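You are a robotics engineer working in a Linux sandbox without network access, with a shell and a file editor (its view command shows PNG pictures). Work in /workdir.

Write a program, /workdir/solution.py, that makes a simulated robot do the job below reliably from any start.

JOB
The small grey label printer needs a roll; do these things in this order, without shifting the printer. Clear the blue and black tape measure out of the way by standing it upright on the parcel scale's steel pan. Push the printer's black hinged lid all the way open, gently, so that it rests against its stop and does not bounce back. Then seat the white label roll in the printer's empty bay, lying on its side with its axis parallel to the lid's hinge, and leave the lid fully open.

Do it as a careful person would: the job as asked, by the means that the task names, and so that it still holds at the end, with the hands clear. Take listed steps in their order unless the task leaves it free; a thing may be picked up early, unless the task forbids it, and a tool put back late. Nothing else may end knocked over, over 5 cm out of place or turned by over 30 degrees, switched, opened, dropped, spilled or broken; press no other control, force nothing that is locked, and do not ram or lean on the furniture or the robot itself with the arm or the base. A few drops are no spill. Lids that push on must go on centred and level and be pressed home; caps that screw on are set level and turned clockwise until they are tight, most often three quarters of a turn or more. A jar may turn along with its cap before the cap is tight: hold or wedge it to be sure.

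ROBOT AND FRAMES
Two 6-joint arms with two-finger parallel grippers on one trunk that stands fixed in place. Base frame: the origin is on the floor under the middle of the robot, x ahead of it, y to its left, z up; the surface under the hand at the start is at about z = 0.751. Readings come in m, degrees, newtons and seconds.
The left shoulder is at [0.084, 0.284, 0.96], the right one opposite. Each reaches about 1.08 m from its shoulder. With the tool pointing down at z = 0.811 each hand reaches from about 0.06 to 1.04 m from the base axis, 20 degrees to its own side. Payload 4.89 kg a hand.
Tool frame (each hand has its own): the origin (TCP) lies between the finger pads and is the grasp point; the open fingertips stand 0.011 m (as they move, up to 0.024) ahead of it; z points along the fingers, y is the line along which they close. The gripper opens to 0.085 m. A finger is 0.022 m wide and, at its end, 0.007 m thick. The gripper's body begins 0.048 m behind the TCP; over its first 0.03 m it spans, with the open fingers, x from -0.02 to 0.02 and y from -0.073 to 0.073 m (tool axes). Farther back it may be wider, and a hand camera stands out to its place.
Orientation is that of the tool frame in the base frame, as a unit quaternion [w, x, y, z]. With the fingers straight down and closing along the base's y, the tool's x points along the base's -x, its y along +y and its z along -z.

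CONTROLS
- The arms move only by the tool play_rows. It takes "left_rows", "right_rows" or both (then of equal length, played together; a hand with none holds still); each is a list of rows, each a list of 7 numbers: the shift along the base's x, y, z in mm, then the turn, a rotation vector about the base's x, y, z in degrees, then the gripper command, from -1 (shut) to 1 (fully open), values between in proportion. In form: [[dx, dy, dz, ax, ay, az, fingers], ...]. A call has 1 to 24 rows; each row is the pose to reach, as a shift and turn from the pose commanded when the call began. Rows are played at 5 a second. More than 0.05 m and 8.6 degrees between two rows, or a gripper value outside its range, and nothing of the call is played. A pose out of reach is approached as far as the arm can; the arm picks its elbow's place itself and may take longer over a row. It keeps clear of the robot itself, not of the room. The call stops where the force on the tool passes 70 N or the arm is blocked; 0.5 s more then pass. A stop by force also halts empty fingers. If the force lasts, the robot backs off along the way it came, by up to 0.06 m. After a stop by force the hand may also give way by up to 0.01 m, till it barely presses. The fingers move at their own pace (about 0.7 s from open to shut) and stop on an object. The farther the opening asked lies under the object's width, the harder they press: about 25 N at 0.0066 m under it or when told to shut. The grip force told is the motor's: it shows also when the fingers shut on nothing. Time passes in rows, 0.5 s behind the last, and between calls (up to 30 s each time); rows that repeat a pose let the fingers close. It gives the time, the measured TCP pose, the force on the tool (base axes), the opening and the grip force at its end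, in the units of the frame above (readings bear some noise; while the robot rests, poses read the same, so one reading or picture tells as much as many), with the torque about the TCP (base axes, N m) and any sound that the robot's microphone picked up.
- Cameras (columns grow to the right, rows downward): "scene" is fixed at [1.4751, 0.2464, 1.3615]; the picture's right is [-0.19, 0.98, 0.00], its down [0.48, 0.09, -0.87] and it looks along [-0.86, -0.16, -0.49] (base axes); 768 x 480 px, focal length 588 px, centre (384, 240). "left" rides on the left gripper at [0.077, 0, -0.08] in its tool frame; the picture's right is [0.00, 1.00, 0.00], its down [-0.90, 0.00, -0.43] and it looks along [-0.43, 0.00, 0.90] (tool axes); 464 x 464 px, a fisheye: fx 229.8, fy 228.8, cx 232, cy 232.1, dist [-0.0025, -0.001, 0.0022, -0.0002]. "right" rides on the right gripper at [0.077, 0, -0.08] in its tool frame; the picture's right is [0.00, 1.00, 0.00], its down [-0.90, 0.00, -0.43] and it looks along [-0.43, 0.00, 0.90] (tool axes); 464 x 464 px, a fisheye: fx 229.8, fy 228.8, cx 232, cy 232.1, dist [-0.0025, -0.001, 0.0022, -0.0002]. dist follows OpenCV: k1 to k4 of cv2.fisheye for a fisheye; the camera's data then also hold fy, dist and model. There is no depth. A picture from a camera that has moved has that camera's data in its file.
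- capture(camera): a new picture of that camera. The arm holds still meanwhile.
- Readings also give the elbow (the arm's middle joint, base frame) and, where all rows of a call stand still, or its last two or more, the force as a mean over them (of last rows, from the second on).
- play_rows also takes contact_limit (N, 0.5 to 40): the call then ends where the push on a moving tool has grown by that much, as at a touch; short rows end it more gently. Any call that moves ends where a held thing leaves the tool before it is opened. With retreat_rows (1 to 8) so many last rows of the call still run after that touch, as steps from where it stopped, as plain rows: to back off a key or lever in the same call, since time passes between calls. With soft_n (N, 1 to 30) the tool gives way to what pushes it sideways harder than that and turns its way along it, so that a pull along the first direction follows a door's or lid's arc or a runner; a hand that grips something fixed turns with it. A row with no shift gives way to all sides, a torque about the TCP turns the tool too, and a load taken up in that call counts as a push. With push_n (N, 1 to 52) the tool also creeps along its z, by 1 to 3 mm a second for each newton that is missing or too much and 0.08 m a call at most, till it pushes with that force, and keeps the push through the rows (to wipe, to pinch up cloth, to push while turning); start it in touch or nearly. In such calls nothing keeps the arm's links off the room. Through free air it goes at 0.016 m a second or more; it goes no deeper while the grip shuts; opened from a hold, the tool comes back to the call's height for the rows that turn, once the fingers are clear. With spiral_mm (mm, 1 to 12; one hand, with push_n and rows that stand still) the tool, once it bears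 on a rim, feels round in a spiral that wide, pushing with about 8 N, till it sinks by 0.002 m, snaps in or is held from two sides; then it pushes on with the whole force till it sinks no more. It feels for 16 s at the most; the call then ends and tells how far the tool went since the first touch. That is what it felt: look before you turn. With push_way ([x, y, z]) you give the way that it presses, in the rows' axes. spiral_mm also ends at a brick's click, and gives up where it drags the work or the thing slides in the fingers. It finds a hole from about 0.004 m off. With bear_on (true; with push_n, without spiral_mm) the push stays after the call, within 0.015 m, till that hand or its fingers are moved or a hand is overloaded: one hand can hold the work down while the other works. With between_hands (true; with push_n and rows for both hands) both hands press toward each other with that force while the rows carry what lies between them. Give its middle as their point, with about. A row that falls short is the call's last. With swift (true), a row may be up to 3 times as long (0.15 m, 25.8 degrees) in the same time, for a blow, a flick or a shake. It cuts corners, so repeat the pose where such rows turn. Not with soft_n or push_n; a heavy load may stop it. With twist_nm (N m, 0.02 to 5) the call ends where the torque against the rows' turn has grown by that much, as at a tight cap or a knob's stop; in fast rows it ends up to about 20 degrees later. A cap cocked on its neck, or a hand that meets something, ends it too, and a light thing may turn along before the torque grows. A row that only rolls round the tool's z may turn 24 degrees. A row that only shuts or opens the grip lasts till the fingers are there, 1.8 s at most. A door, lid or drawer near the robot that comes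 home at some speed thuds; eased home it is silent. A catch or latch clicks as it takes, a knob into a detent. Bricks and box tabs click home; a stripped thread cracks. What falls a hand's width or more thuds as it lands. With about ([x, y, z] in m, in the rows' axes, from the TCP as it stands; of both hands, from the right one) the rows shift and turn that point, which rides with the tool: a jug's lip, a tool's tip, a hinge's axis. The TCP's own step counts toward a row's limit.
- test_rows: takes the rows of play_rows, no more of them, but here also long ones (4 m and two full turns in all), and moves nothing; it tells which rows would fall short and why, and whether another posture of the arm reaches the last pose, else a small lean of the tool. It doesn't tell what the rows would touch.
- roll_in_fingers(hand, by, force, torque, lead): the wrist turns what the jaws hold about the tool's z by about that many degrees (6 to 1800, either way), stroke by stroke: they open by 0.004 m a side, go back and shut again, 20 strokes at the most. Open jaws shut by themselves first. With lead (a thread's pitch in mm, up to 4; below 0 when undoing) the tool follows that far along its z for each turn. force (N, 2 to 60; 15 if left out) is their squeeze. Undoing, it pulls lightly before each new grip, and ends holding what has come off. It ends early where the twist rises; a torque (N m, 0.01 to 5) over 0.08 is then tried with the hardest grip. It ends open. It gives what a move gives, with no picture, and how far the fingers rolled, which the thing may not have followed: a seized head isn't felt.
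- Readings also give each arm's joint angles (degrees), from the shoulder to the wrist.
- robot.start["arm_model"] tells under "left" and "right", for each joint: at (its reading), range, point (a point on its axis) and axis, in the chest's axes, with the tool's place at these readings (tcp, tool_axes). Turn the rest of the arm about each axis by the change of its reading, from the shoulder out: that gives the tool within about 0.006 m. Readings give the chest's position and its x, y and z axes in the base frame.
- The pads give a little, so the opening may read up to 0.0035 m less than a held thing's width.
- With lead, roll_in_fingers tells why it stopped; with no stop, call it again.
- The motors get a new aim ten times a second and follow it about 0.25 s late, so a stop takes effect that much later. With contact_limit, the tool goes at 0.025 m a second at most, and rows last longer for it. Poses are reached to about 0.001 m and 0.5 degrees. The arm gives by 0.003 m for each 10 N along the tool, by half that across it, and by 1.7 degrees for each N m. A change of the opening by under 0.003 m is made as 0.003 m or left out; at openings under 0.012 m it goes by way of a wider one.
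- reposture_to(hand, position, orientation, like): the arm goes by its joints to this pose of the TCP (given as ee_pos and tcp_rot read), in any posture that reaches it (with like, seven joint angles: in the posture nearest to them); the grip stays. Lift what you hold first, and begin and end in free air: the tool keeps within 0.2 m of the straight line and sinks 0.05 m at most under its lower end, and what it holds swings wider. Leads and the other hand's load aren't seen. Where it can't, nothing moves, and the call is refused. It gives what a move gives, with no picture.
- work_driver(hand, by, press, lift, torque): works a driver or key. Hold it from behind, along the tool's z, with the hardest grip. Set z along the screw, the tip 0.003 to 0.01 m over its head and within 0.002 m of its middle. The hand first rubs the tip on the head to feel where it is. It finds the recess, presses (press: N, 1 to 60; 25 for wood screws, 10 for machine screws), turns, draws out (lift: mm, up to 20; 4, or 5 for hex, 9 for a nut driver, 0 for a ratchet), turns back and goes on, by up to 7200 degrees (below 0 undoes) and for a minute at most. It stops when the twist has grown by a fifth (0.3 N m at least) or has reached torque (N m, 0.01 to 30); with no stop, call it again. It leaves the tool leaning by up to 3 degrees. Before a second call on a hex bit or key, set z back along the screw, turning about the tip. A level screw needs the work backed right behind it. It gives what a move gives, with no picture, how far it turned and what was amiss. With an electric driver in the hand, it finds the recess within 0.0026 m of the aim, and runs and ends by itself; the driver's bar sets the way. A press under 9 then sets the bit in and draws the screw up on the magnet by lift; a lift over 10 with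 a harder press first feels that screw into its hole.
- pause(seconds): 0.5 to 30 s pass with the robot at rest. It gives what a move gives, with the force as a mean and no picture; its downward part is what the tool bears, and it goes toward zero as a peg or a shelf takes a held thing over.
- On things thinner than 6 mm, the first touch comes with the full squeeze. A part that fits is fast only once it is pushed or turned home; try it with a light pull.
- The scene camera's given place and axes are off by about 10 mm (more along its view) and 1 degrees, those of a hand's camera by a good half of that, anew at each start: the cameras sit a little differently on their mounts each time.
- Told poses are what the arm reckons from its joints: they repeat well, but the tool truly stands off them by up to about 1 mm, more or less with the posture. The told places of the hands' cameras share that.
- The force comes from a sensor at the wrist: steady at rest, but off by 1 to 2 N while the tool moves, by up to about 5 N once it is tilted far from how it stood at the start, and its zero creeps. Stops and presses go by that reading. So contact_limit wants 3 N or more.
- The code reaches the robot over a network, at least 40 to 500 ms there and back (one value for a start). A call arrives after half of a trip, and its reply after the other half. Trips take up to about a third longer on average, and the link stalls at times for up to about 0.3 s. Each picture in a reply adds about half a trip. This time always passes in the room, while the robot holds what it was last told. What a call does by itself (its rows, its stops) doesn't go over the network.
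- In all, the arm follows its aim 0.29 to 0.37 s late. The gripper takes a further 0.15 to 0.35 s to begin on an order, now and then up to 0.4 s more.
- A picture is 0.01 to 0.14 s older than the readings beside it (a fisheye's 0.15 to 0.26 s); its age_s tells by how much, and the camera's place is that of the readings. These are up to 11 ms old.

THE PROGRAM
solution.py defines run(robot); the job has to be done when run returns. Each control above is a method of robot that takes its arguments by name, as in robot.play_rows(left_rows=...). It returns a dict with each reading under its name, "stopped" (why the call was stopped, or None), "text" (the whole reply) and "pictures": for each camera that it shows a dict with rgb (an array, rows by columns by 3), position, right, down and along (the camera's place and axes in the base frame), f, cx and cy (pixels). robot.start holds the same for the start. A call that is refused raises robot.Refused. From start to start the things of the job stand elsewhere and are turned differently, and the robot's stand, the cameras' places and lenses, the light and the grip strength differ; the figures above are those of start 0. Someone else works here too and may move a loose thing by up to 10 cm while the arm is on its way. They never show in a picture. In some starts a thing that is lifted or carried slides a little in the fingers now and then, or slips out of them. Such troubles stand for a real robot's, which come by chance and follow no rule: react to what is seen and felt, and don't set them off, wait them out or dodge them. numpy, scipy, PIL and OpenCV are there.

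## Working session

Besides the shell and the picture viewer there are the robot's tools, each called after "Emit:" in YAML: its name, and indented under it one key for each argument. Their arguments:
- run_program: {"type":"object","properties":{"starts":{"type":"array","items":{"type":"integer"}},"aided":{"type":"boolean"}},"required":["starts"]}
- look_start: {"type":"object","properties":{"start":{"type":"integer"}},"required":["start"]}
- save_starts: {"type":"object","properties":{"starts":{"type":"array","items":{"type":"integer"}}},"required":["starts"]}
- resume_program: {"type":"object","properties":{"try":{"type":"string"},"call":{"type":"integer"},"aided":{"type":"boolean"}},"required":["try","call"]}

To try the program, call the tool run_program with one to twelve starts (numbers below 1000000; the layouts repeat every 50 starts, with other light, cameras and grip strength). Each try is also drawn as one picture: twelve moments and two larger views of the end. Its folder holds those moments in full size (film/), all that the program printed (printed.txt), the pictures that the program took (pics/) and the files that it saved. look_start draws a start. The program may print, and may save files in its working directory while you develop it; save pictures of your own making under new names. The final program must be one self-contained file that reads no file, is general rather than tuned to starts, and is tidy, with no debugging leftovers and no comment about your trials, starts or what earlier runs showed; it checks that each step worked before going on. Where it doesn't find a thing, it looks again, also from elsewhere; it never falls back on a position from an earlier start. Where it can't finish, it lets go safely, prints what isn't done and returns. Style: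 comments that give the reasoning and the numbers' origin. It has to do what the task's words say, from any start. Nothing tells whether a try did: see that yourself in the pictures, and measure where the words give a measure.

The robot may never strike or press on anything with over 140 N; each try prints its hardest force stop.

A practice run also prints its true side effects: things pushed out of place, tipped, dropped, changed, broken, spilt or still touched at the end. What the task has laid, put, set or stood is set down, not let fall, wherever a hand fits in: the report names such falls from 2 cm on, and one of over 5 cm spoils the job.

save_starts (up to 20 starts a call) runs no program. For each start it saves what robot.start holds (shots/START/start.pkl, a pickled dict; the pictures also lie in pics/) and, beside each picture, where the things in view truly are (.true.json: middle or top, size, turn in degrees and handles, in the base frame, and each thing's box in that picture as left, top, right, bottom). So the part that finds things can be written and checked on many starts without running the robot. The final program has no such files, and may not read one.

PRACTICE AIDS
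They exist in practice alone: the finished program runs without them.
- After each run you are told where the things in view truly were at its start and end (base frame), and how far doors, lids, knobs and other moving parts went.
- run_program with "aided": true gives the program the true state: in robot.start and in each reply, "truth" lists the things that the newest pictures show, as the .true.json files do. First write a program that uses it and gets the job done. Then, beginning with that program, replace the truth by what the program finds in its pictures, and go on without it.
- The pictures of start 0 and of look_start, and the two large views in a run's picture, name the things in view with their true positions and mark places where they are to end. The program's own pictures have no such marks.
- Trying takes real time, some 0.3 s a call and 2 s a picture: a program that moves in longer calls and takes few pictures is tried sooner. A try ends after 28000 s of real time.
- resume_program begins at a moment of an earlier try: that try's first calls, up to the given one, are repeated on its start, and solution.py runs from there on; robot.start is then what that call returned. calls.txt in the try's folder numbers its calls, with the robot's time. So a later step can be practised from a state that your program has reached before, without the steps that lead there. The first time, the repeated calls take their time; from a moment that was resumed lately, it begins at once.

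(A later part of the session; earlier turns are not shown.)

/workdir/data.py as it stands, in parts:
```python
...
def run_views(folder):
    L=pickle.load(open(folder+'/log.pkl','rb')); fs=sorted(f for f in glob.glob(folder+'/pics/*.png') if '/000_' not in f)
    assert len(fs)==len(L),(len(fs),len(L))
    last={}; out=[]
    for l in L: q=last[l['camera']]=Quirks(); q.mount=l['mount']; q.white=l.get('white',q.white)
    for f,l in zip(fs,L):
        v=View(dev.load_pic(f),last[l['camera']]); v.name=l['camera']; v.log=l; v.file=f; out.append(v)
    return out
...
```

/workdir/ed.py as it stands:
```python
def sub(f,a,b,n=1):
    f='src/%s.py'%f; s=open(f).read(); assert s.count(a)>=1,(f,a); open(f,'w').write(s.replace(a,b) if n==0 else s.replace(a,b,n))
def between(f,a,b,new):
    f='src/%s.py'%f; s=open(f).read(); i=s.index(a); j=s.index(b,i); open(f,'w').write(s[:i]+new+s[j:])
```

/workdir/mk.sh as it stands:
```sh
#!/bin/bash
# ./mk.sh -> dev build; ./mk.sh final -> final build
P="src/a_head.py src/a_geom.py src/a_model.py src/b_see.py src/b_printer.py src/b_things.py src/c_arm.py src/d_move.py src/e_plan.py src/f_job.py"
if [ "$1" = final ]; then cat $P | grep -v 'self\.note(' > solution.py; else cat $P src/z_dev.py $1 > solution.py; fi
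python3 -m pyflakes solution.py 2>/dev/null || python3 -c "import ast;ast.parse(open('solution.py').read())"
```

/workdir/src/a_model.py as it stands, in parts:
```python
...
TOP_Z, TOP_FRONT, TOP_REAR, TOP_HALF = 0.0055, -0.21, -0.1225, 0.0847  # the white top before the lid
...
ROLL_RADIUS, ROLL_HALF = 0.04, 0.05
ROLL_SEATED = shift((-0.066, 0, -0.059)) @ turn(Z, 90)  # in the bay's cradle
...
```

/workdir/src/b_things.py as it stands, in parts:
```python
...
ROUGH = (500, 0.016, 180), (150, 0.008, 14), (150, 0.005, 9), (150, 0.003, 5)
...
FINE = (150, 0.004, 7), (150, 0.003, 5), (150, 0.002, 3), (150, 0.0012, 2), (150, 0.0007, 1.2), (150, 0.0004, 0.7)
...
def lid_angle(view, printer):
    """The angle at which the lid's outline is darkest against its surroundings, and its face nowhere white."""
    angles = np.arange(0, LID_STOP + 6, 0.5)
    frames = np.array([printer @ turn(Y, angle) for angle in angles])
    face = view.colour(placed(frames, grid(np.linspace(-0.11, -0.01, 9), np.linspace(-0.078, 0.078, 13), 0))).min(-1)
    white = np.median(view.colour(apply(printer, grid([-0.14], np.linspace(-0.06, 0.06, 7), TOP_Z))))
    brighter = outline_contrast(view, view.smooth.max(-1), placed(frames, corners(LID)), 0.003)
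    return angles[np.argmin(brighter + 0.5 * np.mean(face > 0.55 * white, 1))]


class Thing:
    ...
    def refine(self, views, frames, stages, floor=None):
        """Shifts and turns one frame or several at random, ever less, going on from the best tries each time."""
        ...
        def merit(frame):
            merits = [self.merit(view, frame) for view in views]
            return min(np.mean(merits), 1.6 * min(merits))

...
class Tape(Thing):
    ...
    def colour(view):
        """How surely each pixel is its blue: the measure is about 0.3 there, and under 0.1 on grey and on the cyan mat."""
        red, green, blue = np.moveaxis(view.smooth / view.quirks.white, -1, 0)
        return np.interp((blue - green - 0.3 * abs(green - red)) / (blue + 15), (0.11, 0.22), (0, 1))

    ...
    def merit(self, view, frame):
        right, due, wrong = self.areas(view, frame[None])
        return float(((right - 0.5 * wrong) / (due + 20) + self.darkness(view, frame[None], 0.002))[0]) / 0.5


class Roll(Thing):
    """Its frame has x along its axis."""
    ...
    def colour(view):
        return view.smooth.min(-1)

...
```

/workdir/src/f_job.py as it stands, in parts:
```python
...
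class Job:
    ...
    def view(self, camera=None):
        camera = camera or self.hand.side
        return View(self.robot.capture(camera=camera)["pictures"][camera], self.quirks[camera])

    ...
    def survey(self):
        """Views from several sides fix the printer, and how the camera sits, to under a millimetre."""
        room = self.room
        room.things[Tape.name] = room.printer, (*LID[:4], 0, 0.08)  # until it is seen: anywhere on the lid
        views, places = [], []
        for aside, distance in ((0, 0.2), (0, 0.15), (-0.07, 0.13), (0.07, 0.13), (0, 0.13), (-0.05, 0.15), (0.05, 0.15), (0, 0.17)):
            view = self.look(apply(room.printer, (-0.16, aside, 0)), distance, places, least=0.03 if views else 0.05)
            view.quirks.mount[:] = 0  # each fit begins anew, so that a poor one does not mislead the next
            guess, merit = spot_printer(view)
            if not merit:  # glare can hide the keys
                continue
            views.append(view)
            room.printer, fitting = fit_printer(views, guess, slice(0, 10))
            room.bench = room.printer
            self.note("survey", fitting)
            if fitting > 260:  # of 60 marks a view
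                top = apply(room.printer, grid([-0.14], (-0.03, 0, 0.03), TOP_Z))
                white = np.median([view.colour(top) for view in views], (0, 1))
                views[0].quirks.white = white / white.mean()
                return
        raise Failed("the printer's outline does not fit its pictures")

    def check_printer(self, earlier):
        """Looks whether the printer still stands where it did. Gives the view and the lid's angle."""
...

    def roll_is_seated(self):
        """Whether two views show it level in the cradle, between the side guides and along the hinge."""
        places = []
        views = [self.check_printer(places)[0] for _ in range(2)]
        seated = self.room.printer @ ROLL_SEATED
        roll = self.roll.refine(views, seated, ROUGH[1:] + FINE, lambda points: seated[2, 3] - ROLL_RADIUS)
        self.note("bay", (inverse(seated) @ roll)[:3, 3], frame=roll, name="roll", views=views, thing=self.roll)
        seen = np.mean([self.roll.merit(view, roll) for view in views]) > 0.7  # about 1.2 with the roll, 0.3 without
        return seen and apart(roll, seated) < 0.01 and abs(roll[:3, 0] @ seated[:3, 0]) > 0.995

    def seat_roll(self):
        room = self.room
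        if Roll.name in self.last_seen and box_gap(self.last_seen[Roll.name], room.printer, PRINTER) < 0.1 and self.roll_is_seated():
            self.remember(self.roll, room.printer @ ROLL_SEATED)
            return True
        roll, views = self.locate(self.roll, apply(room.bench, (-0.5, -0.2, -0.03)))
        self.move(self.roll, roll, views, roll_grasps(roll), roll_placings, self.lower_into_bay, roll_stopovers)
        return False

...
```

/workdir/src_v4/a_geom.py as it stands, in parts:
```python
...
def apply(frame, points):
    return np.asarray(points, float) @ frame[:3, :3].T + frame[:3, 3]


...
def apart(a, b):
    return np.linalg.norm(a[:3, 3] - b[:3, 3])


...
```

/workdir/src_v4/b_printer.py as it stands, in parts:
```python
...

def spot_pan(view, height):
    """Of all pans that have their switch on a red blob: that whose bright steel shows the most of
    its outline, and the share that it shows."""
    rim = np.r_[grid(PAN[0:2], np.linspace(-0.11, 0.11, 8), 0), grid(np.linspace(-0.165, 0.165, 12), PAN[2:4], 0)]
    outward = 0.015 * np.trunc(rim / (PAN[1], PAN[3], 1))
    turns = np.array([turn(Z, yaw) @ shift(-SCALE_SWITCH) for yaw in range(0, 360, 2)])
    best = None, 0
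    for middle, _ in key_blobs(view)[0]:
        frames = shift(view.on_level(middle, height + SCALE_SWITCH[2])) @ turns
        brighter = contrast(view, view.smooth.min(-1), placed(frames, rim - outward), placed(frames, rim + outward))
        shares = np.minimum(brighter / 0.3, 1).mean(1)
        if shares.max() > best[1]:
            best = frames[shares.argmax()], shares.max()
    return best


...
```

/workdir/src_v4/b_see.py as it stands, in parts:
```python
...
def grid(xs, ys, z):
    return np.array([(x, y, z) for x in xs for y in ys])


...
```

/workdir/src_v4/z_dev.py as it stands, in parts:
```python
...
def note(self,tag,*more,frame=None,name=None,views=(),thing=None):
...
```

```bash
cd /workdir && python3 - <<'E'
from ed import *
sub('b_things','''    white = np.median(view.colour(apply(printer, grid([-0.14], np.linspace(-0.06, 0.06, 7), TOP_Z))))
''','')
sub('b_things','face > 0.55 * white, 1','face > 0.55 * np.median(top_colour(view, printer)), 1')
sub('b_printer','''def spot_pan(''','''def top_colour(view, printer):
    """How white looks in this view."""
    return np.median(view.colour(apply(printer, grid([-0.14], np.linspace(-0.06, 0.06, 7), TOP_Z))), 0)


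def spot_pan(''')
between('f_job','                top = apply(room.printer, grid','                views[0].quirks.white','''                white = np.median([top_colour(view, room.printer) for view in views], 0)
''')
open('src/b_things.py','a').write('''
    def is_seated(self, views, printer):
        """Whether it lies level in the cradle, between the side guides and along the hinge."""
        seat = printer @ ROLL_SEATED
        roll = self.refine(views, seat, ROUGH[1:] + FINE, lambda points: seat[2, 3] - ROLL_RADIUS)
        crown = apply(seat, grid(np.linspace(-0.04, 0.04, 9), (-0.02, 0, 0.02), 0.036))
        # Its crown is about 0.65 times as bright as the printer's top, the empty bay 0.07 times.
        # The bay's walls may hide half of its outline.
        seen = any(np.percentile(view.colour(crown) / top_colour(view, printer), 10) > 0.3 and self.merit(view, roll) > 0.6 for view in views)
        return seen and apart(roll, seat) < 0.01 and abs(roll[:3, 0] @ seat[:3, 0]) > 0.995
''')
between('f_job','    def roll_is_seated','    def seat_roll','''    def roll_is_seated(self):
        """Looks into the bay from two sides, and from two more if in doubt."""
        views, places = [], []
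        while len(views) < 4:
            views.append(self.check_printer(places)[0])
            if len(views) > 1: self.note("bay", frame=self.room.printer @ ROLL_SEATED, name="roll", views=views, thing=self.roll)
            if len(views) > 1 and self.roll.is_seated(views, self.room.printer):
                return True
        return False

''')
E
cat > t60.py <<'E'
from data import *
from multiprocessing import Pool
R=Roll()
def one(run):
    try: V=run_views(run)
    except Exception: return []
    N=[int(l.split()[0][1:]) for l in open(run+'/notes.txt') if ' check ' in l]; G={0:[],1:[]}
    for n in N:
        v=[v for v in V if v.log['n']<=n][-1]; T=v.log['truth']; F=v.log['printer']; S=F@ROLL_SEATED
        if T['printer lid']['now']>90: G[int('label roll' in T and np.linalg.norm(T['label roll']['centre']-S[:3,3])<0.012)].append(v)
    return [(k,bool(R.is_seated(vs[:2],vs[0].log['printer'])),run) for k,vs in G.items() if vs]
if __name__=='__main__':
    with Pool(2) as p: O=sum(p.map(one,[r for r in sorted(glob.glob('runs/02[2-9]*')+glob.glob('runs/03*')) if os.path.exists(r+'/notes.txt')]),[])
    print(len(O),[o for o in O if o[0]!=o[1]])
E
python3 t60.py; ./mk.sh; grep -E "stop|seat|check|end" runs/033_start109/notes.txt | cut -c1-150; python3 calls.py 033_start109 66 84 | cut -c1-170
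```

```text
94 []
#42 0s check err at rib [-0.3 -0.8 -0.4] -0.23 lid -0.0 60 3.0
#80 203s stop lid 100.0 [ 0. -1.  0.] [0. 0. 0.] F [-4.2  0.6  0.5] gap 0.0853 100.5
#84 0s check err at rib [-0.3 -0.4 -0.6] 0.04 lid 100.0 60 102.0
#102 278s seat lid 100.0 [ 0. -1.  0.] [0. 0. 0.] F [-0.3 -0.9 -2.3] gap 0.0745 -0.0003
#107 0s check err at rib [-0.3 -0.4 -0.6] 0.04 lid 99.7 58 100.5
#110 0s check err at rib [-0.3 -0.4 -0.6] 0.04 lid 99.7 55 102.0
#112 0s check err at rib [-0.3 -0.4 -0.6] 0.04 lid 99.7 60 102.0
#120 328s end lid 99.7 [ 0. -1.  0.] [0. 0. 0.] F [ 0.1 -0.5  0.3] gap 0.0853
66 180.4 24 [ 45.7 -24.   84.4  30.1  13.1 -23.7   1. ] 6 [0.8675, 0.1417, 0.9879] [-1.8, -1.5, -0.4] [-0.05, -0.1, -0.09] 0.0853 0.2 None 
67 186.0 24 [ 58.1  -9.5  25.2   5.6  11.9 -29.1   1. ] 6 [0.926, 0.132, 1.0127] [-1.8, 0.3, -0.2] [-0.02, -0.17, -0.09] 0.0853 0.0 None 
68 188.2 8 [27.6 -5.5  0.8  2.3  3.  -9.2  1. ] 6 [0.9536, 0.127, 1.0135] [-1.5, 0.7, 0.3] [-0.07, -0.11, -0.1] 0.0853 0.1 None 
69 189.3 1 [] None [0.9535, 0.1269, 1.0137] [-1.2, 0.9, 0.0] [-0.09, -0.12, -0.1] 0.0853 0.0 None 
70 190.6 3 [ 1. -0. -0.  0.  0.  0.  1.] None [0.9544, 0.1267, 1.0136] [-1.0, 0.7, 0.0] [-0.09, -0.11, -0.07] 0.0853 0.1 None 
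71 191.8 3 [ 1. -0. -0.  0.  0.  0.  1.] None [0.9556, 0.1267, 1.0133] [-1.0, 0.4, -0.1] [-0.04, -0.12, -0.05] 0.0853 0.1 None 
72 193.0 3 [ 1.  -0.  -0.1  0.   0.   0.   1. ] None [0.9565, 0.1266, 1.0135] [-1.1, 0.5, 0.1] [-0.06, -0.11, -0.05] 0.0853 0.0 None 
73 194.3 3 [ 1.  -0.  -0.1  0.   0.   0.   1. ] None [0.9575, 0.1263, 1.0137] [-1.3, 0.6, 0.1] [-0.07, -0.14, -0.07] 0.0853 0.1 None 
74 195.5 3 [ 1.  -0.  -0.1  0.   0.   0.   1. ] None [0.9585, 0.1263, 1.0133] [-1.2, 0.8, 0.3] [-0.08, -0.08, -0.09] 0.0853 0.0 None 
75 196.8 3 [ 1.  -0.  -0.1  0.   0.   0.   1. ] None [0.9596, 0.1263, 1.0136] [-1.6, 0.9, 0.3] [-0.1, -0.11, -0.11] 0.0853 0.1 None 
76 198.0 3 [ 1.  -0.  -0.1  0.   0.   0.   1. ] None [0.9604, 0.1264, 1.0133] [-1.1, 0.4, 0.3] [-0.05, -0.08, -0.05] 0.0853 0.1 None 
77 199.2 3 [ 1.  -0.  -0.1  0.   0.   0.   1. ] None [0.9615, 0.1265, 1.0133] [-1.3, 0.6, 0.4] [-0.08, -0.1, -0.08] 0.0853 0.2 None 
78 200.5 3 [ 1.  -0.  -0.1  0.   0.   0.   1. ] None [0.9624, 0.1261, 1.0134] [-1.2, 0.8, 0.6] [-0.09, -0.06, -0.12] 0.0853 0.0 None 
79 201.7 3 [ 1.  -0.  -0.1  0.   0.   0.   1. ] None [0.9636, 0.1263, 1.0124] [-1.3, 0.1, 1.0] [-0.07, -0.03, -0.02] 0.0853 0.1 None 
80 203.0 3 [ 1.  -0.  -0.1  0.   0.   0.   1. ] None [0.9638, 0.1262, 1.0125] [-4.2, 0.7, 0.5] [-0.04, 0.06, -0.01] 0.0853 0.4 None 
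81 204.8 6 [-10.5   0.2   0.9   0.    0.    0.    1. ] None [0.954, 0.127, 1.0136] [-1.1, 0.5, 0.0] [-0.04, -0.14, -0.07] 0.0853 0.0 None 
82 206.1 3 [-37.2  -9.1  32.1   0.    0.    0.    1. ] None [0.9171, 0.1181, 1.0452] [-1.1, 0.5, -0.3] [-0.06, -0.17, -0.06] 0.0853 0.0 None 
83 208.8 10 [-106.4   69.1    7.8   -9.2   37.1    6.9    1. ] None [0.8102, 0.1867, 1.0537] [-0.1, -0.4, 0.8] [0.03, -0.01, 0.01] 0.0853 0.1 None 
```

Emit:
run_program:
  starts: [116,117,118,119,120,121,122,124,125,126,127,128]
  aided: true

```text
start 116: the program ran to its end; ended at 417 s after 131 calls; force stops 0; side effects: none; picture: runs/034_start116/film.png
truly, at the start (base frame, m): tape measure middle [0.878, 0.193, 0.907], turned -89.0 degrees; scale platter top [0.827, -0.137, 0.811], turned -89.0 degrees; printer lid middle [0.877, 0.193, 0.869], turned to -0.0 degrees (shut 0.0, open 100.0); label roll middle [0.351, 0.059, 0.79], turned 41.0 degrees; bench lamp switch middle [0.502, 0.427, 1.143], turned to 8.0 degrees (shut -8.0, open 8.0); cleaning rag middle [0.378, 0.31, 0.751], its own corners [[0.237, 0.355, 0.751], [0.239, 0.352, 0.752], [0.496, 0.389, 0.753], [0.496, 0.391, 0.751]], 52% lying open; print button middle [0.763, 0.237, 0.877], slid to -0.0 (shut 0.0, open 0.003); daylight lamp box middle [0.538, -0.35, 0.863], turned -89.0 degrees; printer switch middle [0.764, 0.147, 0.877], turned to -8.0 degrees (shut -8.0, open 8.0)
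truly, at the end (base frame, m): tape measure middle [0.831, -0.137, 0.844], turned -170.0 degrees; scale platter top [0.827, -0.137, 0.811], turned -89.0 degrees; printer lid middle [0.951, 0.195, 0.929], turned to 100.0 degrees (shut 0.0, open 100.0); label roll middle [0.873, 0.193, 0.809], turned 91.0 degrees; long carton flap middle [0.644, -0.669, 1.052], turned to 120.0 degrees (shut 0.0, open 120.0); daylight lamp box middle [0.537, -0.485, 0.863], turned -84.0 degrees; daylight lamp box middle [0.542, -0.62, 0.863], turned -93.0 degrees; daylight lamp box middle [0.538, -0.35, 0.863], turned -89.0 degrees; short carton flap middle [0.789, -0.403, 1.047], turned to 120.0 degrees (shut 0.0, open 120.0)
truly, parts that move: printer lid turns from 0 (shut) to 100 (open) degrees: -0 at the start, -0 to 100 on the way, 100 at the end; bench lamp switch turns from -8 (shut) to 8 (open) degrees: 8 at the start, 8 to 8 on the way, 8 at the end; print button slides from 0 (shut) to 3 (open) mm: -0 at the start, -0 to -0 on the way, -0 at the end; printer switch turns from -8 (shut) to 8 (open) degrees: -8 at the start, -8 to -8 on the way, -8 at the end; long carton flap turns from 0 (shut) to 120 (open) degrees: 120 at the start, 120 to 120 on the way, 120 at the end; short carton flap turns from 0 (shut) to 120 (open) degrees: 120 at the start, 120 to 120 on the way, 120 at the end; tare button slides from 0 (shut) to 3 (open) mm: -0 at the start, -0 to -0 on the way, -0 at the end; scale switch turns from -8 (shut) to 8 (open) degrees: 8 at the start, 8 to 8 on the way, 8 at the end

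start 117: the program ran to its end; ended at 362 s after 118 calls; force stops 0; side effects: none; picture: runs/034_start117/film.png
truly, at the start (base frame, m): tape measure middle [0.838, 0.222, 0.913], turned -88.0 degrees; scale platter top [0.719, -0.101, 0.816], turned 90.0 degrees; printer lid middle [0.837, 0.222, 0.874], turned to -0.0 degrees (shut 0.0, open 100.0); label roll middle [0.291, 0.137, 0.795], turned 142.0 degrees; bench lamp switch middle [0.456, 0.447, 1.149], turned to 8.0 degrees (shut -8.0, open 8.0); print button middle [0.722, 0.263, 0.883], slid to -0.0 (shut 0.0, open 0.003); printer switch middle [0.725, 0.173, 0.883], turned to -8.0 degrees (shut -8.0, open 8.0); cleaning rag middle [0.335, 0.326, 0.757], its own corners [[0.194, 0.368, 0.756], [0.195, 0.365, 0.758], [0.451, 0.409, 0.758], [0.452, 0.41, 0.756]], 52% lying open; label printer middle [0.755, 0.219, 0.819], turned -88.0 degrees; label printer plug middle [0.771, 0.457, 0.828], turned 2.0 degrees
truly, at the end (base frame, m): tape measure middle [0.723, -0.109, 0.85], turned -108.0 degrees; scale platter top [0.719, -0.101, 0.816], turned 90.0 degrees; printer lid middle [0.91, 0.224, 0.934], turned to 100.0 degrees (shut 0.0, open 100.0); label roll middle [0.832, 0.22, 0.814], turned 92.0 degrees; long carton flap middle [0.624, -0.646, 1.057], turned to 120.0 degrees (shut 0.0, open 120.0); daylight lamp box middle [0.513, -0.464, 0.868], turned -83.0 degrees; daylight lamp box middle [0.52, -0.599, 0.868], turned -92.0 degrees; short carton flap middle [0.763, -0.377, 1.053], turned to 120.0 degrees (shut 0.0, open 120.0); daylight lamp box middle [0.51, -0.329, 0.868], turned -88.0 degrees; daylight lamp box middle [0.523, -0.729, 0.868], turned -85.0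 degrees
truly, parts that move: printer lid turns from 0 (shut) to 100 (open) degrees: -0 at the start, -0 to 100 on the way, 100 at the end; bench lamp switch turns from -8 (shut) to 8 (open) degrees: 8 at the start, 8 to 8 on the way, 8 at the end; print button slides from 0 (shut) to 3 (open) mm: -0 at the start, -0 to -0 on the way, -0 at the end; printer switch turns from -8 (shut) to 8 (open) degrees: -8 at the start, -8 to -8 on the way, -8 at the end; long carton flap turns from 0 (shut) to 120 (open) degrees: 120 at the start, 120 to 120 on the way, 120 at the end; short carton flap turns from 0 (shut) to 120 (open) degrees: 120 at the start, 120 to 120 on the way, 120 at the end; scale switch turns from -8 (shut) to 8 (open) degrees: 8 at the start, 8 to 8 on the way, 8 at the end; tare button slides from 0 (shut) to 3 (open) mm: -0 at the start, -0 to -0 on the way, -0 at the end

start 118: the program ran to its end; ended at 334 s after 118 calls; force stops 0; side effects: none; picture: runs/034_start118/film.png
truly, at the start (base frame, m): tape measure middle [0.89, 0.088, 0.913], turned -95.0 degrees; scale platter top [0.806, -0.235, 0.816], turned -95.0 degrees; printer lid middle [0.889, 0.088, 0.874], turned to -0.0 degrees (shut 0.0, open 100.0); label roll middle [0.477, -0.08, 0.795], turned 11.0 degrees; bench lamp switch middle [0.539, 0.359, 1.149], turned to 8.0 degrees (shut -8.0, open 8.0); short carton flap middle [0.742, -0.496, 1.053], turned to 120.0 degrees (shut 0.0, open 120.0); daylight lamp box middle [0.497, -0.418, 0.868], turned -95.0 degrees; tare button middle [0.637, -0.282, 0.804], slid to -0.0 (shut 0.0, open 0.003); scale switch middle [0.631, -0.347, 0.804], turned to 8.0 degrees (shut -8.0, open 8.0); print button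 middle [0.78, 0.144, 0.883], slid to -0.0 (shut 0.0, open 0.003); parcel scale middle [0.776, -0.233, 0.787], turned -95.0 degrees; cleaning rag middle [0.404, 0.255, 0.757], its own corners [[0.269, 0.314, 0.756], [0.27, 0.31, 0.758], [0.53, 0.322, 0.758], [0.53, 0.324, 0.756]], 52% lying open; daylight lamp box middle [0.482, -0.552, 0.868], turned -90.0 degrees; daylight lamp box middle [0.678, -0.564, 0.879], turned -5.0 degrees; printer switch middle [0.772, 0.054, 0.883], turned to -8.0 degrees (shut -8.0, open 8.0)
truly, at the end (base frame, m): tape measure middle [0.763, -0.188, 0.85], turned -176.0 degrees; scale platter top [0.806, -0.235, 0.816], turned -95.0 degrees; printer lid middle [0.962, 0.082, 0.934], turned to 100.0 degrees (shut 0.0, open 100.0); label roll middle [0.885, 0.092, 0.815], turned 85.0 degrees; long carton flap middle [0.57, -0.746, 1.058], turned to 120.0 degrees (shut 0.0, open 120.0); short carton flap middle [0.742, -0.496, 1.053], turned to 120.0 degrees (shut 0.0, open 120.0); daylight lamp box middle [0.482, -0.552, 0.868], turned -90.0 degrees; daylight lamp box middle [0.497, -0.418, 0.868], turned -95.0 degrees; daylight lamp box middle [0.473, -0.687, 0.868], turned -99.0 degrees; daylight lamp box middle [0.678, -0.564, 0.879], turned -5.0 degrees
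truly, parts that move: printer lid turns from 0 (shut) to 100 (open) degrees: -0 at the start, -0 to 100 on the way, 100 at the end; bench lamp switch turns from -8 (shut) to 8 (open) degrees: 8 at the start, 8 to 8 on the way, 8 at the end; short carton flap turns from 0 (shut) to 120 (open) degrees: 120 at the start, 120 to 120 on the way, 120 at the end; tare button slides from 0 (shut) to 3 (open) mm: -0 at the start, -0 to -0 on the way, -0 at the end; scale switch turns from -8 (shut) to 8 (open) degrees: 8 at the start, 8 to 8 on the way, 8 at the end; print button slides from 0 (shut) to 3 (open) mm: -0 at the start, -0 to -0 on the way, -0 at the end; printer switch turns from -8 (shut) to 8 (open) degrees: -8 at the start, -8 to -8 on the way, -8 at the end; long carton flap turns from 0 (shut) to 120 (open) degrees: 120 at the start, 120 to 120 on the way, 120 at the end

start 119: the program ran to its end; ended at 347 s after 120 calls; force stops 0; side effects: none; picture: runs/034_start119/film.png
truly, at the start (base frame, m): tape measure middle [0.71, -0.037, 0.908], turned 51.0 degrees; scale platter top [0.961, 0.184, 0.812], turned 51.0 degrees; printer lid middle [0.712, -0.038, 0.869], turned to -0.0 degrees (shut 0.0, open 100.0); label roll middle [1.003, -0.182, 0.792], turned 175.0 degrees; label printer plug middle [0.607, -0.259, 0.824], turned 141.0 degrees; print button middle [0.771, -0.145, 0.878], slid to -0.0 (shut 0.0, open 0.003); long carton flap middle [0.73, 0.462, 0.998], turned to -0.2 degrees (shut 0.0, open 120.0); long carton flap middle [0.822, 0.387, 0.998], turned to -0.2 degrees (shut 0.0, open 120.0); bench lamp switch middle [0.851, -0.458, 1.144], turned to 8.0 degrees (shut -8.0, open 8.0); label printer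 cord middle [0.65, -0.18, 0.761]; printer switch middle [0.828, -0.075, 0.878], turned to -8.0 degrees (shut -8.0, open 8.0); label printer middle [0.775, -0.09, 0.814], turned 51.0 degrees
truly, at the end (base frame, m): tape measure middle [0.865, 0.138, 0.845], turned 52.0 degrees; scale platter top [0.961, 0.184, 0.812], turned 51.0 degrees; printer lid middle [0.654, 0.008, 0.929], turned to 100.0 degrees (shut 0.0, open 100.0); label roll middle [0.713, -0.042, 0.81], turned -129.0 degrees; long carton flap middle [0.73, 0.462, 0.998], turned to -0.2 degrees (shut 0.0, open 120.0); bench lamp switch middle [0.851, -0.458, 1.144], turned to 8.0 degrees (shut -8.0, open 8.0)
truly, parts that move: printer lid turns from 0 (shut) to 100 (open) degrees: -0 at the start, -0 to 100 on the way, 100 at the end; print button slides from 0 (shut) to 3 (open) mm: -0 at the start, -0 to -0 on the way, -0 at the end; long carton flap turns from 0 (shut) to 120 (open) degrees: -0.2 at the start, -0.2 to -0.2 on the way, -0.2 at the end; long carton flap turns from 0 (shut) to 120 (open) degrees: -0.2 at the start, -0.2 to -0.2 on the way, -0.2 at the end; bench lamp switch turns from -8 (shut) to 8 (open) degrees: 8 at the start, 8 to 8 on the way, 8 at the end; printer switch turns from -8 (shut) to 8 (open) degrees: -8 at the start, -8 to -8 on the way, -8 at the end; long carton flap turns from 0 (shut) to 120 (open) degrees: -0.2 at the start, -0.2 to -0.2 on the way, -0.2 at the end; tare button slides from 0 (shut) to 3 (open) mm: -0 at the start, -0 to -0 on the way, -0 at the end

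start 120: the program ran to its end; ended at 338 s after 118 calls; force stops 0; side effects: none; picture: runs/034_start120/film.png
truly, at the start (base frame, m): tape measure middle [0.887, 0.256, 0.917], turned -84.0 degrees; scale platter top [0.828, -0.011, 0.82], turned 6.0 degrees; printer lid middle [0.886, 0.256, 0.878], turned to -0.0 degrees (shut 0.0, open 100.0); label roll middle [0.422, -0.167, 0.799], turned -1.0 degrees; bench lamp switch middle [0.49, 0.453, 1.153], turned to 8.0 degrees (shut -8.0, open 8.0); daylight lamp box middle [0.599, -0.317, 0.872], turned -84.0 degrees; short carton flap middle [0.855, -0.346, 1.056], turned to 120.0 degrees (shut 0.0, open 120.0); cleaning rag middle [0.378, 0.325, 0.761], its own corners [[0.234, 0.356, 0.76], [0.236, 0.354, 0.762], [0.488, 0.415, 0.762], [0.488, 0.417, 0.76]], 52% lying open; print button middle [0.768, 0.289, 0.886], slid to -0.0 (shut 0.0, open 0.003); daylight lamp box middle [0.611, -0.451, 0.872], turned -79.0 degrees; printer switch middle [0.778, 0.2, 0.887], turned to -8.0 degrees (shut -8.0, open 8.0)
truly, at the end (base frame, m): tape measure middle [0.822, -0.015, 0.854], turned -132.0 degrees; scale platter top [0.828, -0.011, 0.82], turned 6.0 degrees; printer lid middle [0.958, 0.264, 0.938], turned to 100.0 degrees (shut 0.0, open 100.0); label roll middle [0.881, 0.258, 0.818], turned 96.0 degrees; long carton flap middle [0.735, -0.625, 1.061], turned to 120.0 degrees (shut 0.0, open 120.0); daylight lamp box middle [0.611, -0.451, 0.872], turned -79.0 degrees; daylight lamp box middle [0.628, -0.585, 0.872], turned -88.0 degrees; daylight lamp box middle [0.599, -0.317, 0.872], turned -84.0 degrees
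truly, parts that move: printer lid turns from 0 (shut) to 100 (open) degrees: -0 at the start, -0 to 100 on the way, 100 at the end; bench lamp switch turns from -8 (shut) to 8 (open) degrees: 8 at the start, 8 to 8 on the way, 8 at the end; short carton flap turns from 0 (shut) to 120 (open) degrees: 120 at the start, 120 to 120 on the way, 120 at the end; print button slides from 0 (shut) to 3 (open) mm: -0 at the start, -0 to -0 on the way, -0 at the end; printer switch turns from -8 (shut) to 8 (open) degrees: -8 at the start, -8 to -8 on the way, -8 at the end; long carton flap turns from 0 (shut) to 120 (open) degrees: 120 at the start, 120 to 120 on the way, 120 at the end; tare button slides from 0 (shut) to 3 (open) mm: -0 at the start, -0 to -0 on the way, -0 at the end; scale switch turns from -8 (shut) to 8 (open) degrees: 8 at the start, 8 to 8 on the way, 8 at the end

start 121: the program ran to its end; ended at 335 s after 114 calls; force stops 0; side effects: none; picture: runs/034_start121/film.png
truly, at the start (base frame, m): tape measure middle [0.854, 0.277, 0.907], turned -88.0 degrees; scale platter top [0.654, -0.045, 0.809], turned -180.0 degrees; printer lid middle [0.852, 0.277, 0.868], turned to -0.0 degrees (shut 0.0, open 100.0); label roll middle [0.268, 0.107, 0.789], turned 174.0 degrees; bench lamp switch middle [0.471, 0.501, 1.143], turned to 8.0 degrees (shut -8.0, open 8.0); cleaning rag middle [0.35, 0.38, 0.751], its own corners [[0.209, 0.422, 0.75], [0.211, 0.419, 0.752], [0.466, 0.463, 0.752], [0.467, 0.465, 0.75]], 52% lying open; print button middle [0.738, 0.318, 0.877], slid to -0.0 (shut 0.0, open 0.003); scale switch middle [0.527, 0.119, 0.795], turned to 8.0 degrees (shut -8.0, open 8.0); printer switch middle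 [0.741, 0.228, 0.877], turned to -8.0 degrees (shut -8.0, open 8.0)
truly, at the end (base frame, m): tape measure middle [0.655, -0.047, 0.843], turned -121.0 degrees; scale platter top [0.654, -0.045, 0.809], turned -180.0 degrees; printer lid middle [0.926, 0.28, 0.928], turned to 100.0 degrees (shut 0.0, open 100.0); label roll middle [0.848, 0.274, 0.808], turned -88.0 degrees; long carton flap middle [0.642, -0.591, 1.052], turned to 120.0 degrees (shut 0.0, open 120.0); daylight lamp box middle [0.538, -0.545, 0.862], turned -92.0 degrees; daylight lamp box middle [0.531, -0.41, 0.862], turned -83.0 degrees; daylight lamp box middle [0.541, -0.675, 0.862], turned -85.0 degrees; short carton flap middle [0.781, -0.321, 1.047], turned to 120.0 degrees (shut 0.0, open 120.0)
truly, parts that move: printer lid turns from 0 (shut) to 100 (open) degrees: -0 at the start, -0 to 100 on the way, 100 at the end; bench lamp switch turns from -8 (shut) to 8 (open) degrees: 8 at the start, 8 to 8 on the way, 8 at the end; print button slides from 0 (shut) to 3 (open) mm: -0 at the start, -0 to -0 on the way, -0 at the end; scale switch turns from -8 (shut) to 8 (open) degrees: 8 at the start, 8 to 8 on the way, 8 at the end; printer switch turns from -8 (shut) to 8 (open) degrees: -8 at the start, -8 to -8 on the way, -8 at the end; long carton flap turns from 0 (shut) to 120 (open) degrees: 120 at the start, 120 to 120 on the way, 120 at the end; short carton flap turns from 0 (shut) to 120 (open) degrees: 120 at the start, 120 to 120 on the way, 120 at the end; tare button slides from 0 (shut) to 3 (open) mm: -0 at the start, -0 to -0 on the way, -0 at the end

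start 122: the program ran to its end; ended at 351 s after 127 calls; force stops 0; side effects: none; picture: runs/034_start122/film.png
truly, at the start (base frame, m): tape measure middle [0.876, 0.316, 0.911], turned -85.0 degrees; scale platter top [0.851, -0.018, 0.814], turned -85.0 degrees; printer lid middle [0.874, 0.316, 0.872], turned to -0.0 degrees (shut 0.0, open 100.0); label roll middle [0.516, 0.035, 0.793], turned -142.0 degrees; bench lamp switch middle [0.481, 0.518, 1.147], turned to 8.0 degrees (shut -8.0, open 8.0); daylight lamp box middle [0.581, -0.253, 0.866], turned -85.0 degrees; print button middle [0.758, 0.35, 0.881], slid to -0.0 (shut 0.0, open 0.003); tare button middle [0.694, -0.094, 0.802], slid to -0.0 (shut 0.0, open 0.003); printer switch middle [0.766, 0.261, 0.881], turned to -8.0 degrees (shut -8.0, open 8.0); scale switch middle [0.7, -0.159, 0.802], turned to 8.0 degrees (shut -8.0, open 8.0); short carton flap middle [0.836, -0.286, 1.051], turned to 120.0 degrees (shut 0.0, open 120.0); daylight lamp box middle [0.591, -0.388, 0.866], turned -80.0 degrees; cleaning rag middle [0.367, 0.391, 0.755], its own corners [[0.224, 0.425, 0.754], [0.226, 0.422, 0.756], [0.479, 0.48, 0.756], [0.479, 0.482, 0.754]], 52% lying open
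truly, at the end (base frame, m): tape measure middle [0.845, -0.012, 0.848], turned -142.0 degrees; scale platter top [0.851, -0.018, 0.814], turned -85.0 degrees; printer lid middle [0.947, 0.323, 0.932], turned to 100.0 degrees (shut 0.0, open 100.0); label roll middle [0.87, 0.317, 0.813], turned -85.0 degrees; bench lamp switch middle [0.481, 0.518, 1.147], turned to 8.0 degrees (shut -8.0, open 8.0); long carton flap middle [0.712, -0.563, 1.056], turned to 120.0 degrees (shut 0.0, open 120.0); daylight lamp box middle [0.606, -0.522, 0.866], turned -89.0 degrees; daylight lamp box middle [0.591, -0.388, 0.866], turned -80.0 degrees; daylight lamp box middle [0.616, -0.652, 0.866], turned -82.0 degrees
truly, parts that move: printer lid turns from 0 (shut) to 100 (open) degrees: -0 at the start, -0 to 100 on the way, 100 at the end; bench lamp switch turns from -8 (shut) to 8 (open) degrees: 8 at the start, 8 to 8 on the way, 8 at the end; print button slides from 0 (shut) to 3 (open) mm: -0 at the start, -0 to -0 on the way, -0 at the end; tare button slides from 0 (shut) to 3 (open) mm: -0 at the start, -0 to -0 on the way, -0 at the end; printer switch turns from -8 (shut) to 8 (open) degrees: -8 at the start, -8 to -8 on the way, -8 at the end; scale switch turns from -8 (shut) to 8 (open) degrees: 8 at the start, 8 to 8 on the way, 8 at the end; short carton flap turns from 0 (shut) to 120 (open) degrees: 120 at the start, 120 to 120 on the way, 120 at the end; long carton flap turns from 0 (shut) to 120 (open) degrees: 120 at the start, 120 to 120 on the way, 120 at the end

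start 124: the program ran to its end; ended at 374 s after 134 calls; force stops 0; side effects: none; picture: runs/034_start124/film.png
truly, at the start (base frame, m): tape measure middle [0.873, 0.224, 0.9], turned -86.0 degrees; scale platter top [0.797, -0.188, 0.803], turned 97.0 degrees; printer lid middle [0.872, 0.224, 0.861], turned to -0.0 degrees (shut 0.0, open 100.0); label roll middle [0.464, 0.097, 0.782], turned -156.0 degrees; bench lamp switch middle [0.482, 0.432, 1.136], turned to 8.0 degrees (shut -8.0, open 8.0); daylight lamp box middle [0.57, -0.341, 0.855], turned -86.0 degrees; short carton flap middle [0.825, -0.377, 1.04], turned to 120.0 degrees (shut 0.0, open 120.0); daylight lamp box middle [0.578, -0.475, 0.855], turned -81.0 degrees; cleaning rag middle [0.366, 0.307, 0.744], its own corners [[0.223, 0.342, 0.743], [0.225, 0.339, 0.745], [0.479, 0.394, 0.745], [0.479, 0.396, 0.743]], 52% lying open; print button middle [0.756, 0.26, 0.87], slid to -0.0 (shut 0.0, open 0.003); parcel scale middle [0.827, -0.185, 0.774], turned 97.0 degrees; daylight lamp box middle [0.773, -0.454, 0.866], turned 4.0 degrees
truly, at the end (base frame, m): tape measure middle [0.795, -0.183, 0.837], turned -164.0 degrees; scale platter top [0.797, -0.188, 0.803], turned 97.0 degrees; printer lid middle [0.945, 0.229, 0.921], turned to 100.0 degrees (shut 0.0, open 100.0); label roll middle [0.867, 0.229, 0.801], turned 94.0 degrees; bench lamp switch middle [0.482, 0.432, 1.136], turned to 8.0 degrees (shut -8.0, open 8.0); long carton flap middle [0.697, -0.652, 1.044], turned to 120.0 degrees (shut 0.0, open 120.0); daylight lamp box middle [0.578, -0.475, 0.855], turned -81.0 degrees; daylight lamp box middle [0.592, -0.61, 0.855], turned -90.0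 degrees; daylight lamp box middle [0.57, -0.341, 0.855], turned -86.0 degrees
truly, parts that move: printer lid turns from 0 (shut) to 100 (open) degrees: -0 at the start, -0 to 100 on the way, 100 at the end; bench lamp switch turns from -8 (shut) to 8 (open) degrees: 8 at the start, 8 to 8 on the way, 8 at the end; short carton flap turns from 0 (shut) to 120 (open) degrees: 120 at the start, 120 to 120 on the way, 120 at the end; print button slides from 0 (shut) to 3 (open) mm: -0 at the start, -0 to -0 on the way, -0 at the end; long carton flap turns from 0 (shut) to 120 (open) degrees: 120 at the start, -0.2 to 120 on the way, 120 at the end; printer switch turns from -8 (shut) to 8 (open) degrees: -8 at the start, -8 to -8 on the way, -8 at the end; scale switch turns from -8 (shut) to 8 (open) degrees: 8 at the start, 8 to 8 on the way, 8 at the end; tare button slides from 0 (shut) to 3 (open) mm: -0 at the start, -0 to -0 on the way, -0 at the end

start 125: the program ran to its end; ended at 345 s after 120 calls; force stops 0; side effects: none; picture: runs/034_start125/film.png
truly, at the start (base frame, m): tape measure middle [0.933, 0.28, 0.902], turned -84.0 degrees; scale platter top [0.854, -0.11, 0.806], turned 106.0 degrees; printer lid middle [0.932, 0.28, 0.863], turned to -0.0 degrees (shut 0.0, open 100.0); label roll middle [0.462, 0.187, 0.785], turned 9.0 degrees; bench lamp switch middle [0.537, 0.478, 1.138], turned to 8.0 degrees (shut -8.0, open 8.0); daylight lamp box middle [0.645, -0.293, 0.858], turned -84.0 degrees; cleaning rag middle [0.424, 0.349, 0.746], its own corners [[0.28, 0.381, 0.745], [0.282, 0.378, 0.747], [0.534, 0.439, 0.747], [0.534, 0.441, 0.746]], 52% lying open
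truly, at the end (base frame, m): tape measure middle [0.844, -0.103, 0.839], turned -178.0 degrees; printer lid middle [1.005, 0.287, 0.923], turned to 100.0 degrees (shut 0.0, open 100.0); label roll middle [0.928, 0.277, 0.804], turned 96.0 degrees; long carton flap middle [0.78, -0.601, 1.047], turned to 120.0 degrees (shut 0.0, open 120.0)
truly, parts that move: printer lid turns from 0 (shut) to 100 (open) degrees: -0 at the start, -0 to 100 on the way, 100 at the end; bench lamp switch turns from -8 (shut) to 8 (open) degrees: 8 at the start, 8 to 8 on the way, 8 at the end; long carton flap turns from 0 (shut) to 120 (open) degrees: 120 at the start, -0.2 to 120 on the way, 120 at the end; printer switch turns from -8 (shut) to 8 (open) degrees: -8 at the start, -8 to -8 on the way, -8 at the end; print button slides from 0 (shut) to 3 (open) mm: -0 at the start, -0 to -0 on the way, -0 at the end; scale switch turns from -8 (shut) to 8 (open) degrees: 8 at the start, 8 to 8 on the way, 8 at the end; tare button slides from 0 (shut) to 3 (open) mm: -0 at the start, -0 to -0 on the way, -0 at the end; short carton flap turns from 0 (shut) to 120 (open) degrees: 120 at the start, 120 to 120 on the way, 120 at the end

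start 126: the program ran to its end; ended at 360 s after 116 calls; force stops 0; side effects: none; picture: runs/034_start126/film.png
truly, at the start (base frame, m): tape measure middle [0.88, 0.183, 0.898], turned -94.0 degrees; scale platter top [0.803, -0.142, 0.801], turned -94.0 degrees; printer lid middle [0.879, 0.183, 0.859], turned to -0.0 degrees (shut 0.0, open 100.0); label roll middle [0.422, -0.167, 0.78], turned 151.0 degrees; bench lamp switch middle [0.523, 0.446, 1.134], turned to 8.0 degrees (shut -8.0, open 8.0); print button middle [0.769, 0.236, 0.868], slid to -0.0 (shut 0.0, open 0.003); daylight lamp box middle [0.498, -0.331, 0.853], turned -94.0 degrees; printer switch middle [0.763, 0.147, 0.868], turned to -8.0 degrees (shut -8.0, open 8.0); short carton flap middle [0.744, -0.404, 1.038], turned to 120.0 degrees (shut 0.0, open 120.0); cleaning rag middle [0.39, 0.339, 0.742], its own corners [[0.254, 0.395, 0.741], [0.256, 0.392, 0.743], [0.515, 0.409, 0.743], [0.515, 0.411, 0.741]], 52% lying open
truly, at the end (base frame, m): tape measure middle [0.807, -0.149, 0.835], turned -176.0 degrees; scale platter top [0.803, -0.142, 0.801], turned -94.0 degrees; printer lid middle [0.952, 0.179, 0.919], turned to 100.0 degrees (shut 0.0, open 100.0); label roll middle [0.875, 0.182, 0.8], turned -94.0 degrees; bench lamp switch middle [0.523, 0.446, 1.134], turned to 8.0 degrees (shut -8.0, open 8.0); long carton flap middle [0.578, -0.658, 1.043], turned to 120.0 degrees (shut 0.0, open 120.0); daylight lamp box middle [0.486, -0.466, 0.853], turned -89.0 degrees; short carton flap middle [0.744, -0.404, 1.038], turned to 120.0 degrees (shut 0.0, open 120.0); daylight lamp box middle [0.48, -0.601, 0.853], turned -98.0 degrees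; daylight lamp box middle [0.498, -0.331, 0.853], turned -94.0 degrees
truly, parts that move: printer lid turns from 0 (shut) to 100 (open) degrees: -0 at the start, -0 to 100 on the way, 100 at the end; bench lamp switch turns from -8 (shut) to 8 (open) degrees: 8 at the start, 8 to 8 on the way, 8 at the end; print button slides from 0 (shut) to 3 (open) mm: -0 at the start, -0 to -0 on the way, -0 at the end; printer switch turns from -8 (shut) to 8 (open) degrees: -8 at the start, -8 to -8 on the way, -8 at the end; short carton flap turns from 0 (shut) to 120 (open) degrees: 120 at the start, 120 to 120 on the way, 120 at the end; long carton flap turns from 0 (shut) to 120 (open) degrees: 120 at the start, 120 to 120 on the way, 120 at the end; tare button slides from 0 (shut) to 3 (open) mm: -0 at the start, -0 to -0 on the way, -0 at the end; long carton flap turns from 0 (shut) to 120 (open) degrees: 120 at the start, 120 to 120 on the way, 120 at the end

start 127: the program ran to its end; ended at 360 s after 121 calls; force stops 0; side effects: none; picture: runs/034_start127/film.png
truly, at the start (base frame, m): tape measure middle [0.851, 0.139, 0.898], turned -91.0 degrees; scale platter top [0.702, -0.11, 0.802], turned 2.0 degrees; printer lid middle [0.849, 0.139, 0.86], turned to -0.0 degrees (shut 0.0, open 100.0); label roll middle [0.476, 0.118, 0.781], turned -127.0 degrees; bench lamp switch middle [0.482, 0.385, 1.134], turned to 8.0 degrees (shut -8.0, open 8.0); parcel scale middle [0.703, -0.14, 0.773], turned 2.0 degrees; daylight lamp box middle [0.493, -0.393, 0.854], turned -91.0 degrees; printer switch middle [0.735, 0.097, 0.868], turned to -8.0 degrees (shut -8.0, open 8.0); short carton flap middle [0.743, -0.454, 1.038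], turned to 120.0 degrees (shut 0.0, open 120.0); print button middle [0.737, 0.187, 0.868], slid to -0.0 (shut 0.0, open 0.003); tare button middle [0.77, -0.272, 0.789], slid to -0.0 (shut 0.0, open 0.003); cleaning rag middle [0.354, 0.272, 0.742], its own corners [[0.216, 0.322, 0.742], [0.217, 0.318, 0.744], [0.475, 0.347, 0.744], [0.476, 0.349, 0.742]], 52% lying open
truly, at the end (base frame, m): tape measure middle [0.707, -0.105, 0.835], turned -120.0 degrees; scale platter top [0.702, -0.11, 0.802], turned 2.0 degrees; printer lid middle [0.923, 0.139, 0.92], turned to 100.0 degrees (shut 0.0, open 100.0); label roll middle [0.845, 0.136, 0.8], turned -91.0 degrees; long carton flap middle [0.588, -0.715, 1.043], turned to 120.0 degrees (shut 0.0, open 120.0); short carton flap middle [0.743, -0.454, 1.038], turned to 120.0 degrees (shut 0.0, open 120.0); daylight lamp box middle [0.488, -0.528, 0.854], turned -86.0 degrees; daylight lamp box middle [0.493, -0.393, 0.854], turned -91.0 degrees; daylight lamp box middle [0.488, -0.663, 0.854], turned -95.0 degrees
truly, parts that move: printer lid turns from 0 (shut) to 100 (open) degrees: -0 at the start, -0 to 100 on the way, 100 at the end; bench lamp switch turns from -8 (shut) to 8 (open) degrees: 8 at the start, 8 to 8 on the way, 8 at the end; printer switch turns from -8 (shut) to 8 (open) degrees: -8 at the start, -8 to -8 on the way, -8 at the end; short carton flap turns from 0 (shut) to 120 (open) degrees: 120 at the start, 120 to 120 on the way, 120 at the end; print button slides from 0 (shut) to 3 (open) mm: -0 at the start, -0 to -0 on the way, -0 at the end; tare button slides from 0 (shut) to 3 (open) mm: -0 at the start, -0 to -0 on the way, -0 at the end; long carton flap turns from 0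 (shut) to 120 (open) degrees: 120 at the start, 120 to 120 on the way, 120 at the end; scale switch turns from -8 (shut) to 8 (open) degrees: 8 at the start, 8 to 8 on the way, 8 at the end

start 128: the program ran to its end; ended at 358 s after 129 calls; force stops 0; side effects: none; picture: runs/034_start128/film.png
truly, at the start (base frame, m): tape measure middle [0.849, 0.228, 0.907], turned -87.0 degrees; scale platter top [0.728, -0.098, 0.81], turned -176.0 degrees; printer lid middle [0.847, 0.228, 0.868], turned to -0.0 degrees (shut 0.0, open 100.0); label roll middle [0.274, 0.148, 0.789], turned 129.0 degrees; bench lamp switch middle [0.464, 0.448, 1.142], turned to 8.0 degrees (shut -8.0, open 8.0); daylight lamp box middle [0.529, -0.327, 0.862], turned -87.0 degrees; short carton flap middle [0.782, -0.371, 1.046], turned to 120.0 degrees (shut 0.0, open 120.0); print button middle [0.732, 0.268, 0.876], slid to -0.0 (shut 0.0, open 0.003); scale switch middle [0.589, 0.057, 0.798], turned to 8.0 degrees (shut -8.0, open 8.0); printer switch middle [0.736, 0.178, 0.877], turned to -8.0 degrees (shut -8.0, open 8.0); parcel scale middle [0.726, -0.068, 0.781], turned -176.0 degrees; tare button middle [0.654, 0.061, 0.798], slid to -0.0 (shut 0.0, open 0.003); daylight lamp box middle [0.533, -0.462, 0.862], turned -82.0 degrees; cleaning rag middle [0.344, 0.326, 0.75], its own corners [[0.202, 0.366, 0.75], [0.204, 0.363, 0.752], [0.459, 0.41, 0.752], [0.46, 0.412, 0.75]], 52% lying open; daylight lamp box middle [0.729, -0.447, 0.873], turned 3.0 degrees
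truly, at the end (base frame, m): tape measure middle [0.723, -0.105, 0.844], turned -118.0 degrees; scale platter top [0.728, -0.098, 0.81], turned -176.0 degrees; printer lid middle [0.921, 0.231, 0.928], turned to 100.0 degrees (shut 0.0, open 100.0); label roll middle [0.844, 0.226, 0.808], turned -87.0 degrees; long carton flap middle [0.647, -0.642, 1.051], turned to 120.0 degrees (shut 0.0, open 120.0); daylight lamp box middle [0.533, -0.462, 0.862], turned -82.0 degrees; daylight lamp box middle [0.542, -0.597, 0.862], turned -91.0 degrees; daylight lamp box middle [0.529, -0.327, 0.862], turned -87.0 degrees; short carton flap middle [0.782, -0.371, 1.046], turned to 120.0 degrees (shut 0.0, open 120.0)
truly, parts that move: printer lid turns from 0 (shut) to 100 (open) degrees: -0 at the start, -0 to 100 on the way, 100 at the end; bench lamp switch turns from -8 (shut) to 8 (open) degrees: 8 at the start, 8 to 8 on the way, 8 at the end; short carton flap turns from 0 (shut) to 120 (open) degrees: 120 at the start, 120 to 120 on the way, 120 at the end; print button slides from 0 (shut) to 3 (open) mm: -0 at the start, -0 to -0 on the way, -0 at the end; scale switch turns from -8 (shut) to 8 (open) degrees: 8 at the start, 8 to 8 on the way, 8 at the end; printer switch turns from -8 (shut) to 8 (open) degrees: -8 at the start, -8 to -8 on the way, -8 at the end; tare button slides from 0 (shut) to 3 (open) mm: -0 at the start, -0 to -0 on the way, -0 at the end; long carton flap turns from 0 (shut) to 120 (open) degrees: 120 at the start, 120 to 120 on the way, 120 at the end
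```

```bash
cd /workdir && python3 brief.py 034
```

```text
116 down5 tilt18 ajar2.6/1.1N p1.9 p2.7 p2.9 in2.9 stop100.0 #94DROP seat1 bay[1.4 0.76] END 417s  100 0 [0 0 0 ] [1 0 0 ] 
      #96 the load has slipped out of the fingers
117 #23near err[-4, 0, -1, 0] down-0 tilt12 ajar-0.0/6.2N ajar2.6/3.0N p1.9 p2.3 p2.1 in2.1 stop99.5 seat-0 bay[1.5 0.64] END 362s  100 0 [-1 0 0 ] [ 0 0 -1 ] 
118 down1 tilt21 ajar2.6/1.2N p1.7 p2.3 p2.7 in2.7 stop100.5 seat1 bay[0.83 1.42] END 334s  100 0 [1 0 0 ] [0 0 0 ] 
119 down-1 tilt12 ajar2.6/1.5N p1.6 p1.6 p1.5 in1.5 stop101.0 #93near err[-3, 0, -3, -1] seat2 bay[1.88 1.1 ] END 346s  100 0 [-2 0 0 ] [-1 1 0 ] 
120 down0 tilt21 ajar2.6/1.8N p2.1 p2.8 p2.6 in2.6 stop100.0 seat1 bay[1.33 0.43] END 338s  100 0 [0 1 0 ] [0 0 0 ] 
121 down6 tilt12 ajar2.6/1.2N p1.6 p2.2 p2.1 in2.1 stop100.5 seat-0 bay[1.27 1.02] END 335s  100 0 [0 0 0 ] [0 0 0 ] 
122 down-1 tilt12 ajar2.6/1.1N p0.5 p1.6 p1.0 p1.3 in1.3 stop100.0 #93near err[76, 22, -1, -9] seat0 bay[1.44 0.42] END 350s  100 0 [0 1 0 ] [0 0 0 ] 
      #93 the roll has moved
124 down-0 tilt21 ajar2.6/0.2N p1.4 p1.7 p2.1 in2.1 stop99.5 seat1 bay[0.27 1.09] END 374s  100 0 [ 0 -1 0 ] [0 0 0 ] 
      #97 the load has slipped out of the fingers
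125 #16pan err[10, 8, 1, -4] down0 tilt18 ajar2.6/1.9N p2.1 p2.8 p2.9 in2.9 stop100.0 seat0 bay[1.36 0.61] END 345s  100 0 [1 0 0 ] [0 0 0 ] 
126 down-0 tilt12 ajar2.6/2.3N p2.0 p2.8 p2.6 in2.6 stop100.0 seat-0 bay[1.52 1.04] END 360s  100 0 [1 0 0 ] [0 0 0 ] 
127 down0 tilt21 ajar2.6/1.7N p2.2 p2.8 p3.0 in3.0 stop100.5 seat2 bay[0.64 1.19] END 360s  100 0 [0 1 0 ] [0 0 0 ] 
128 down-1 tilt12 ajar2.6/1.9N p1.1 p2.2 p1.8 p2.1 in2.1 stop100.5 #93near err[75, -3, 0, -1] seat1 bay[1.29 0.71] END 358s  100 0 [0 0 0 ] [1 0 0 ] 
      #93 the roll has moved
```

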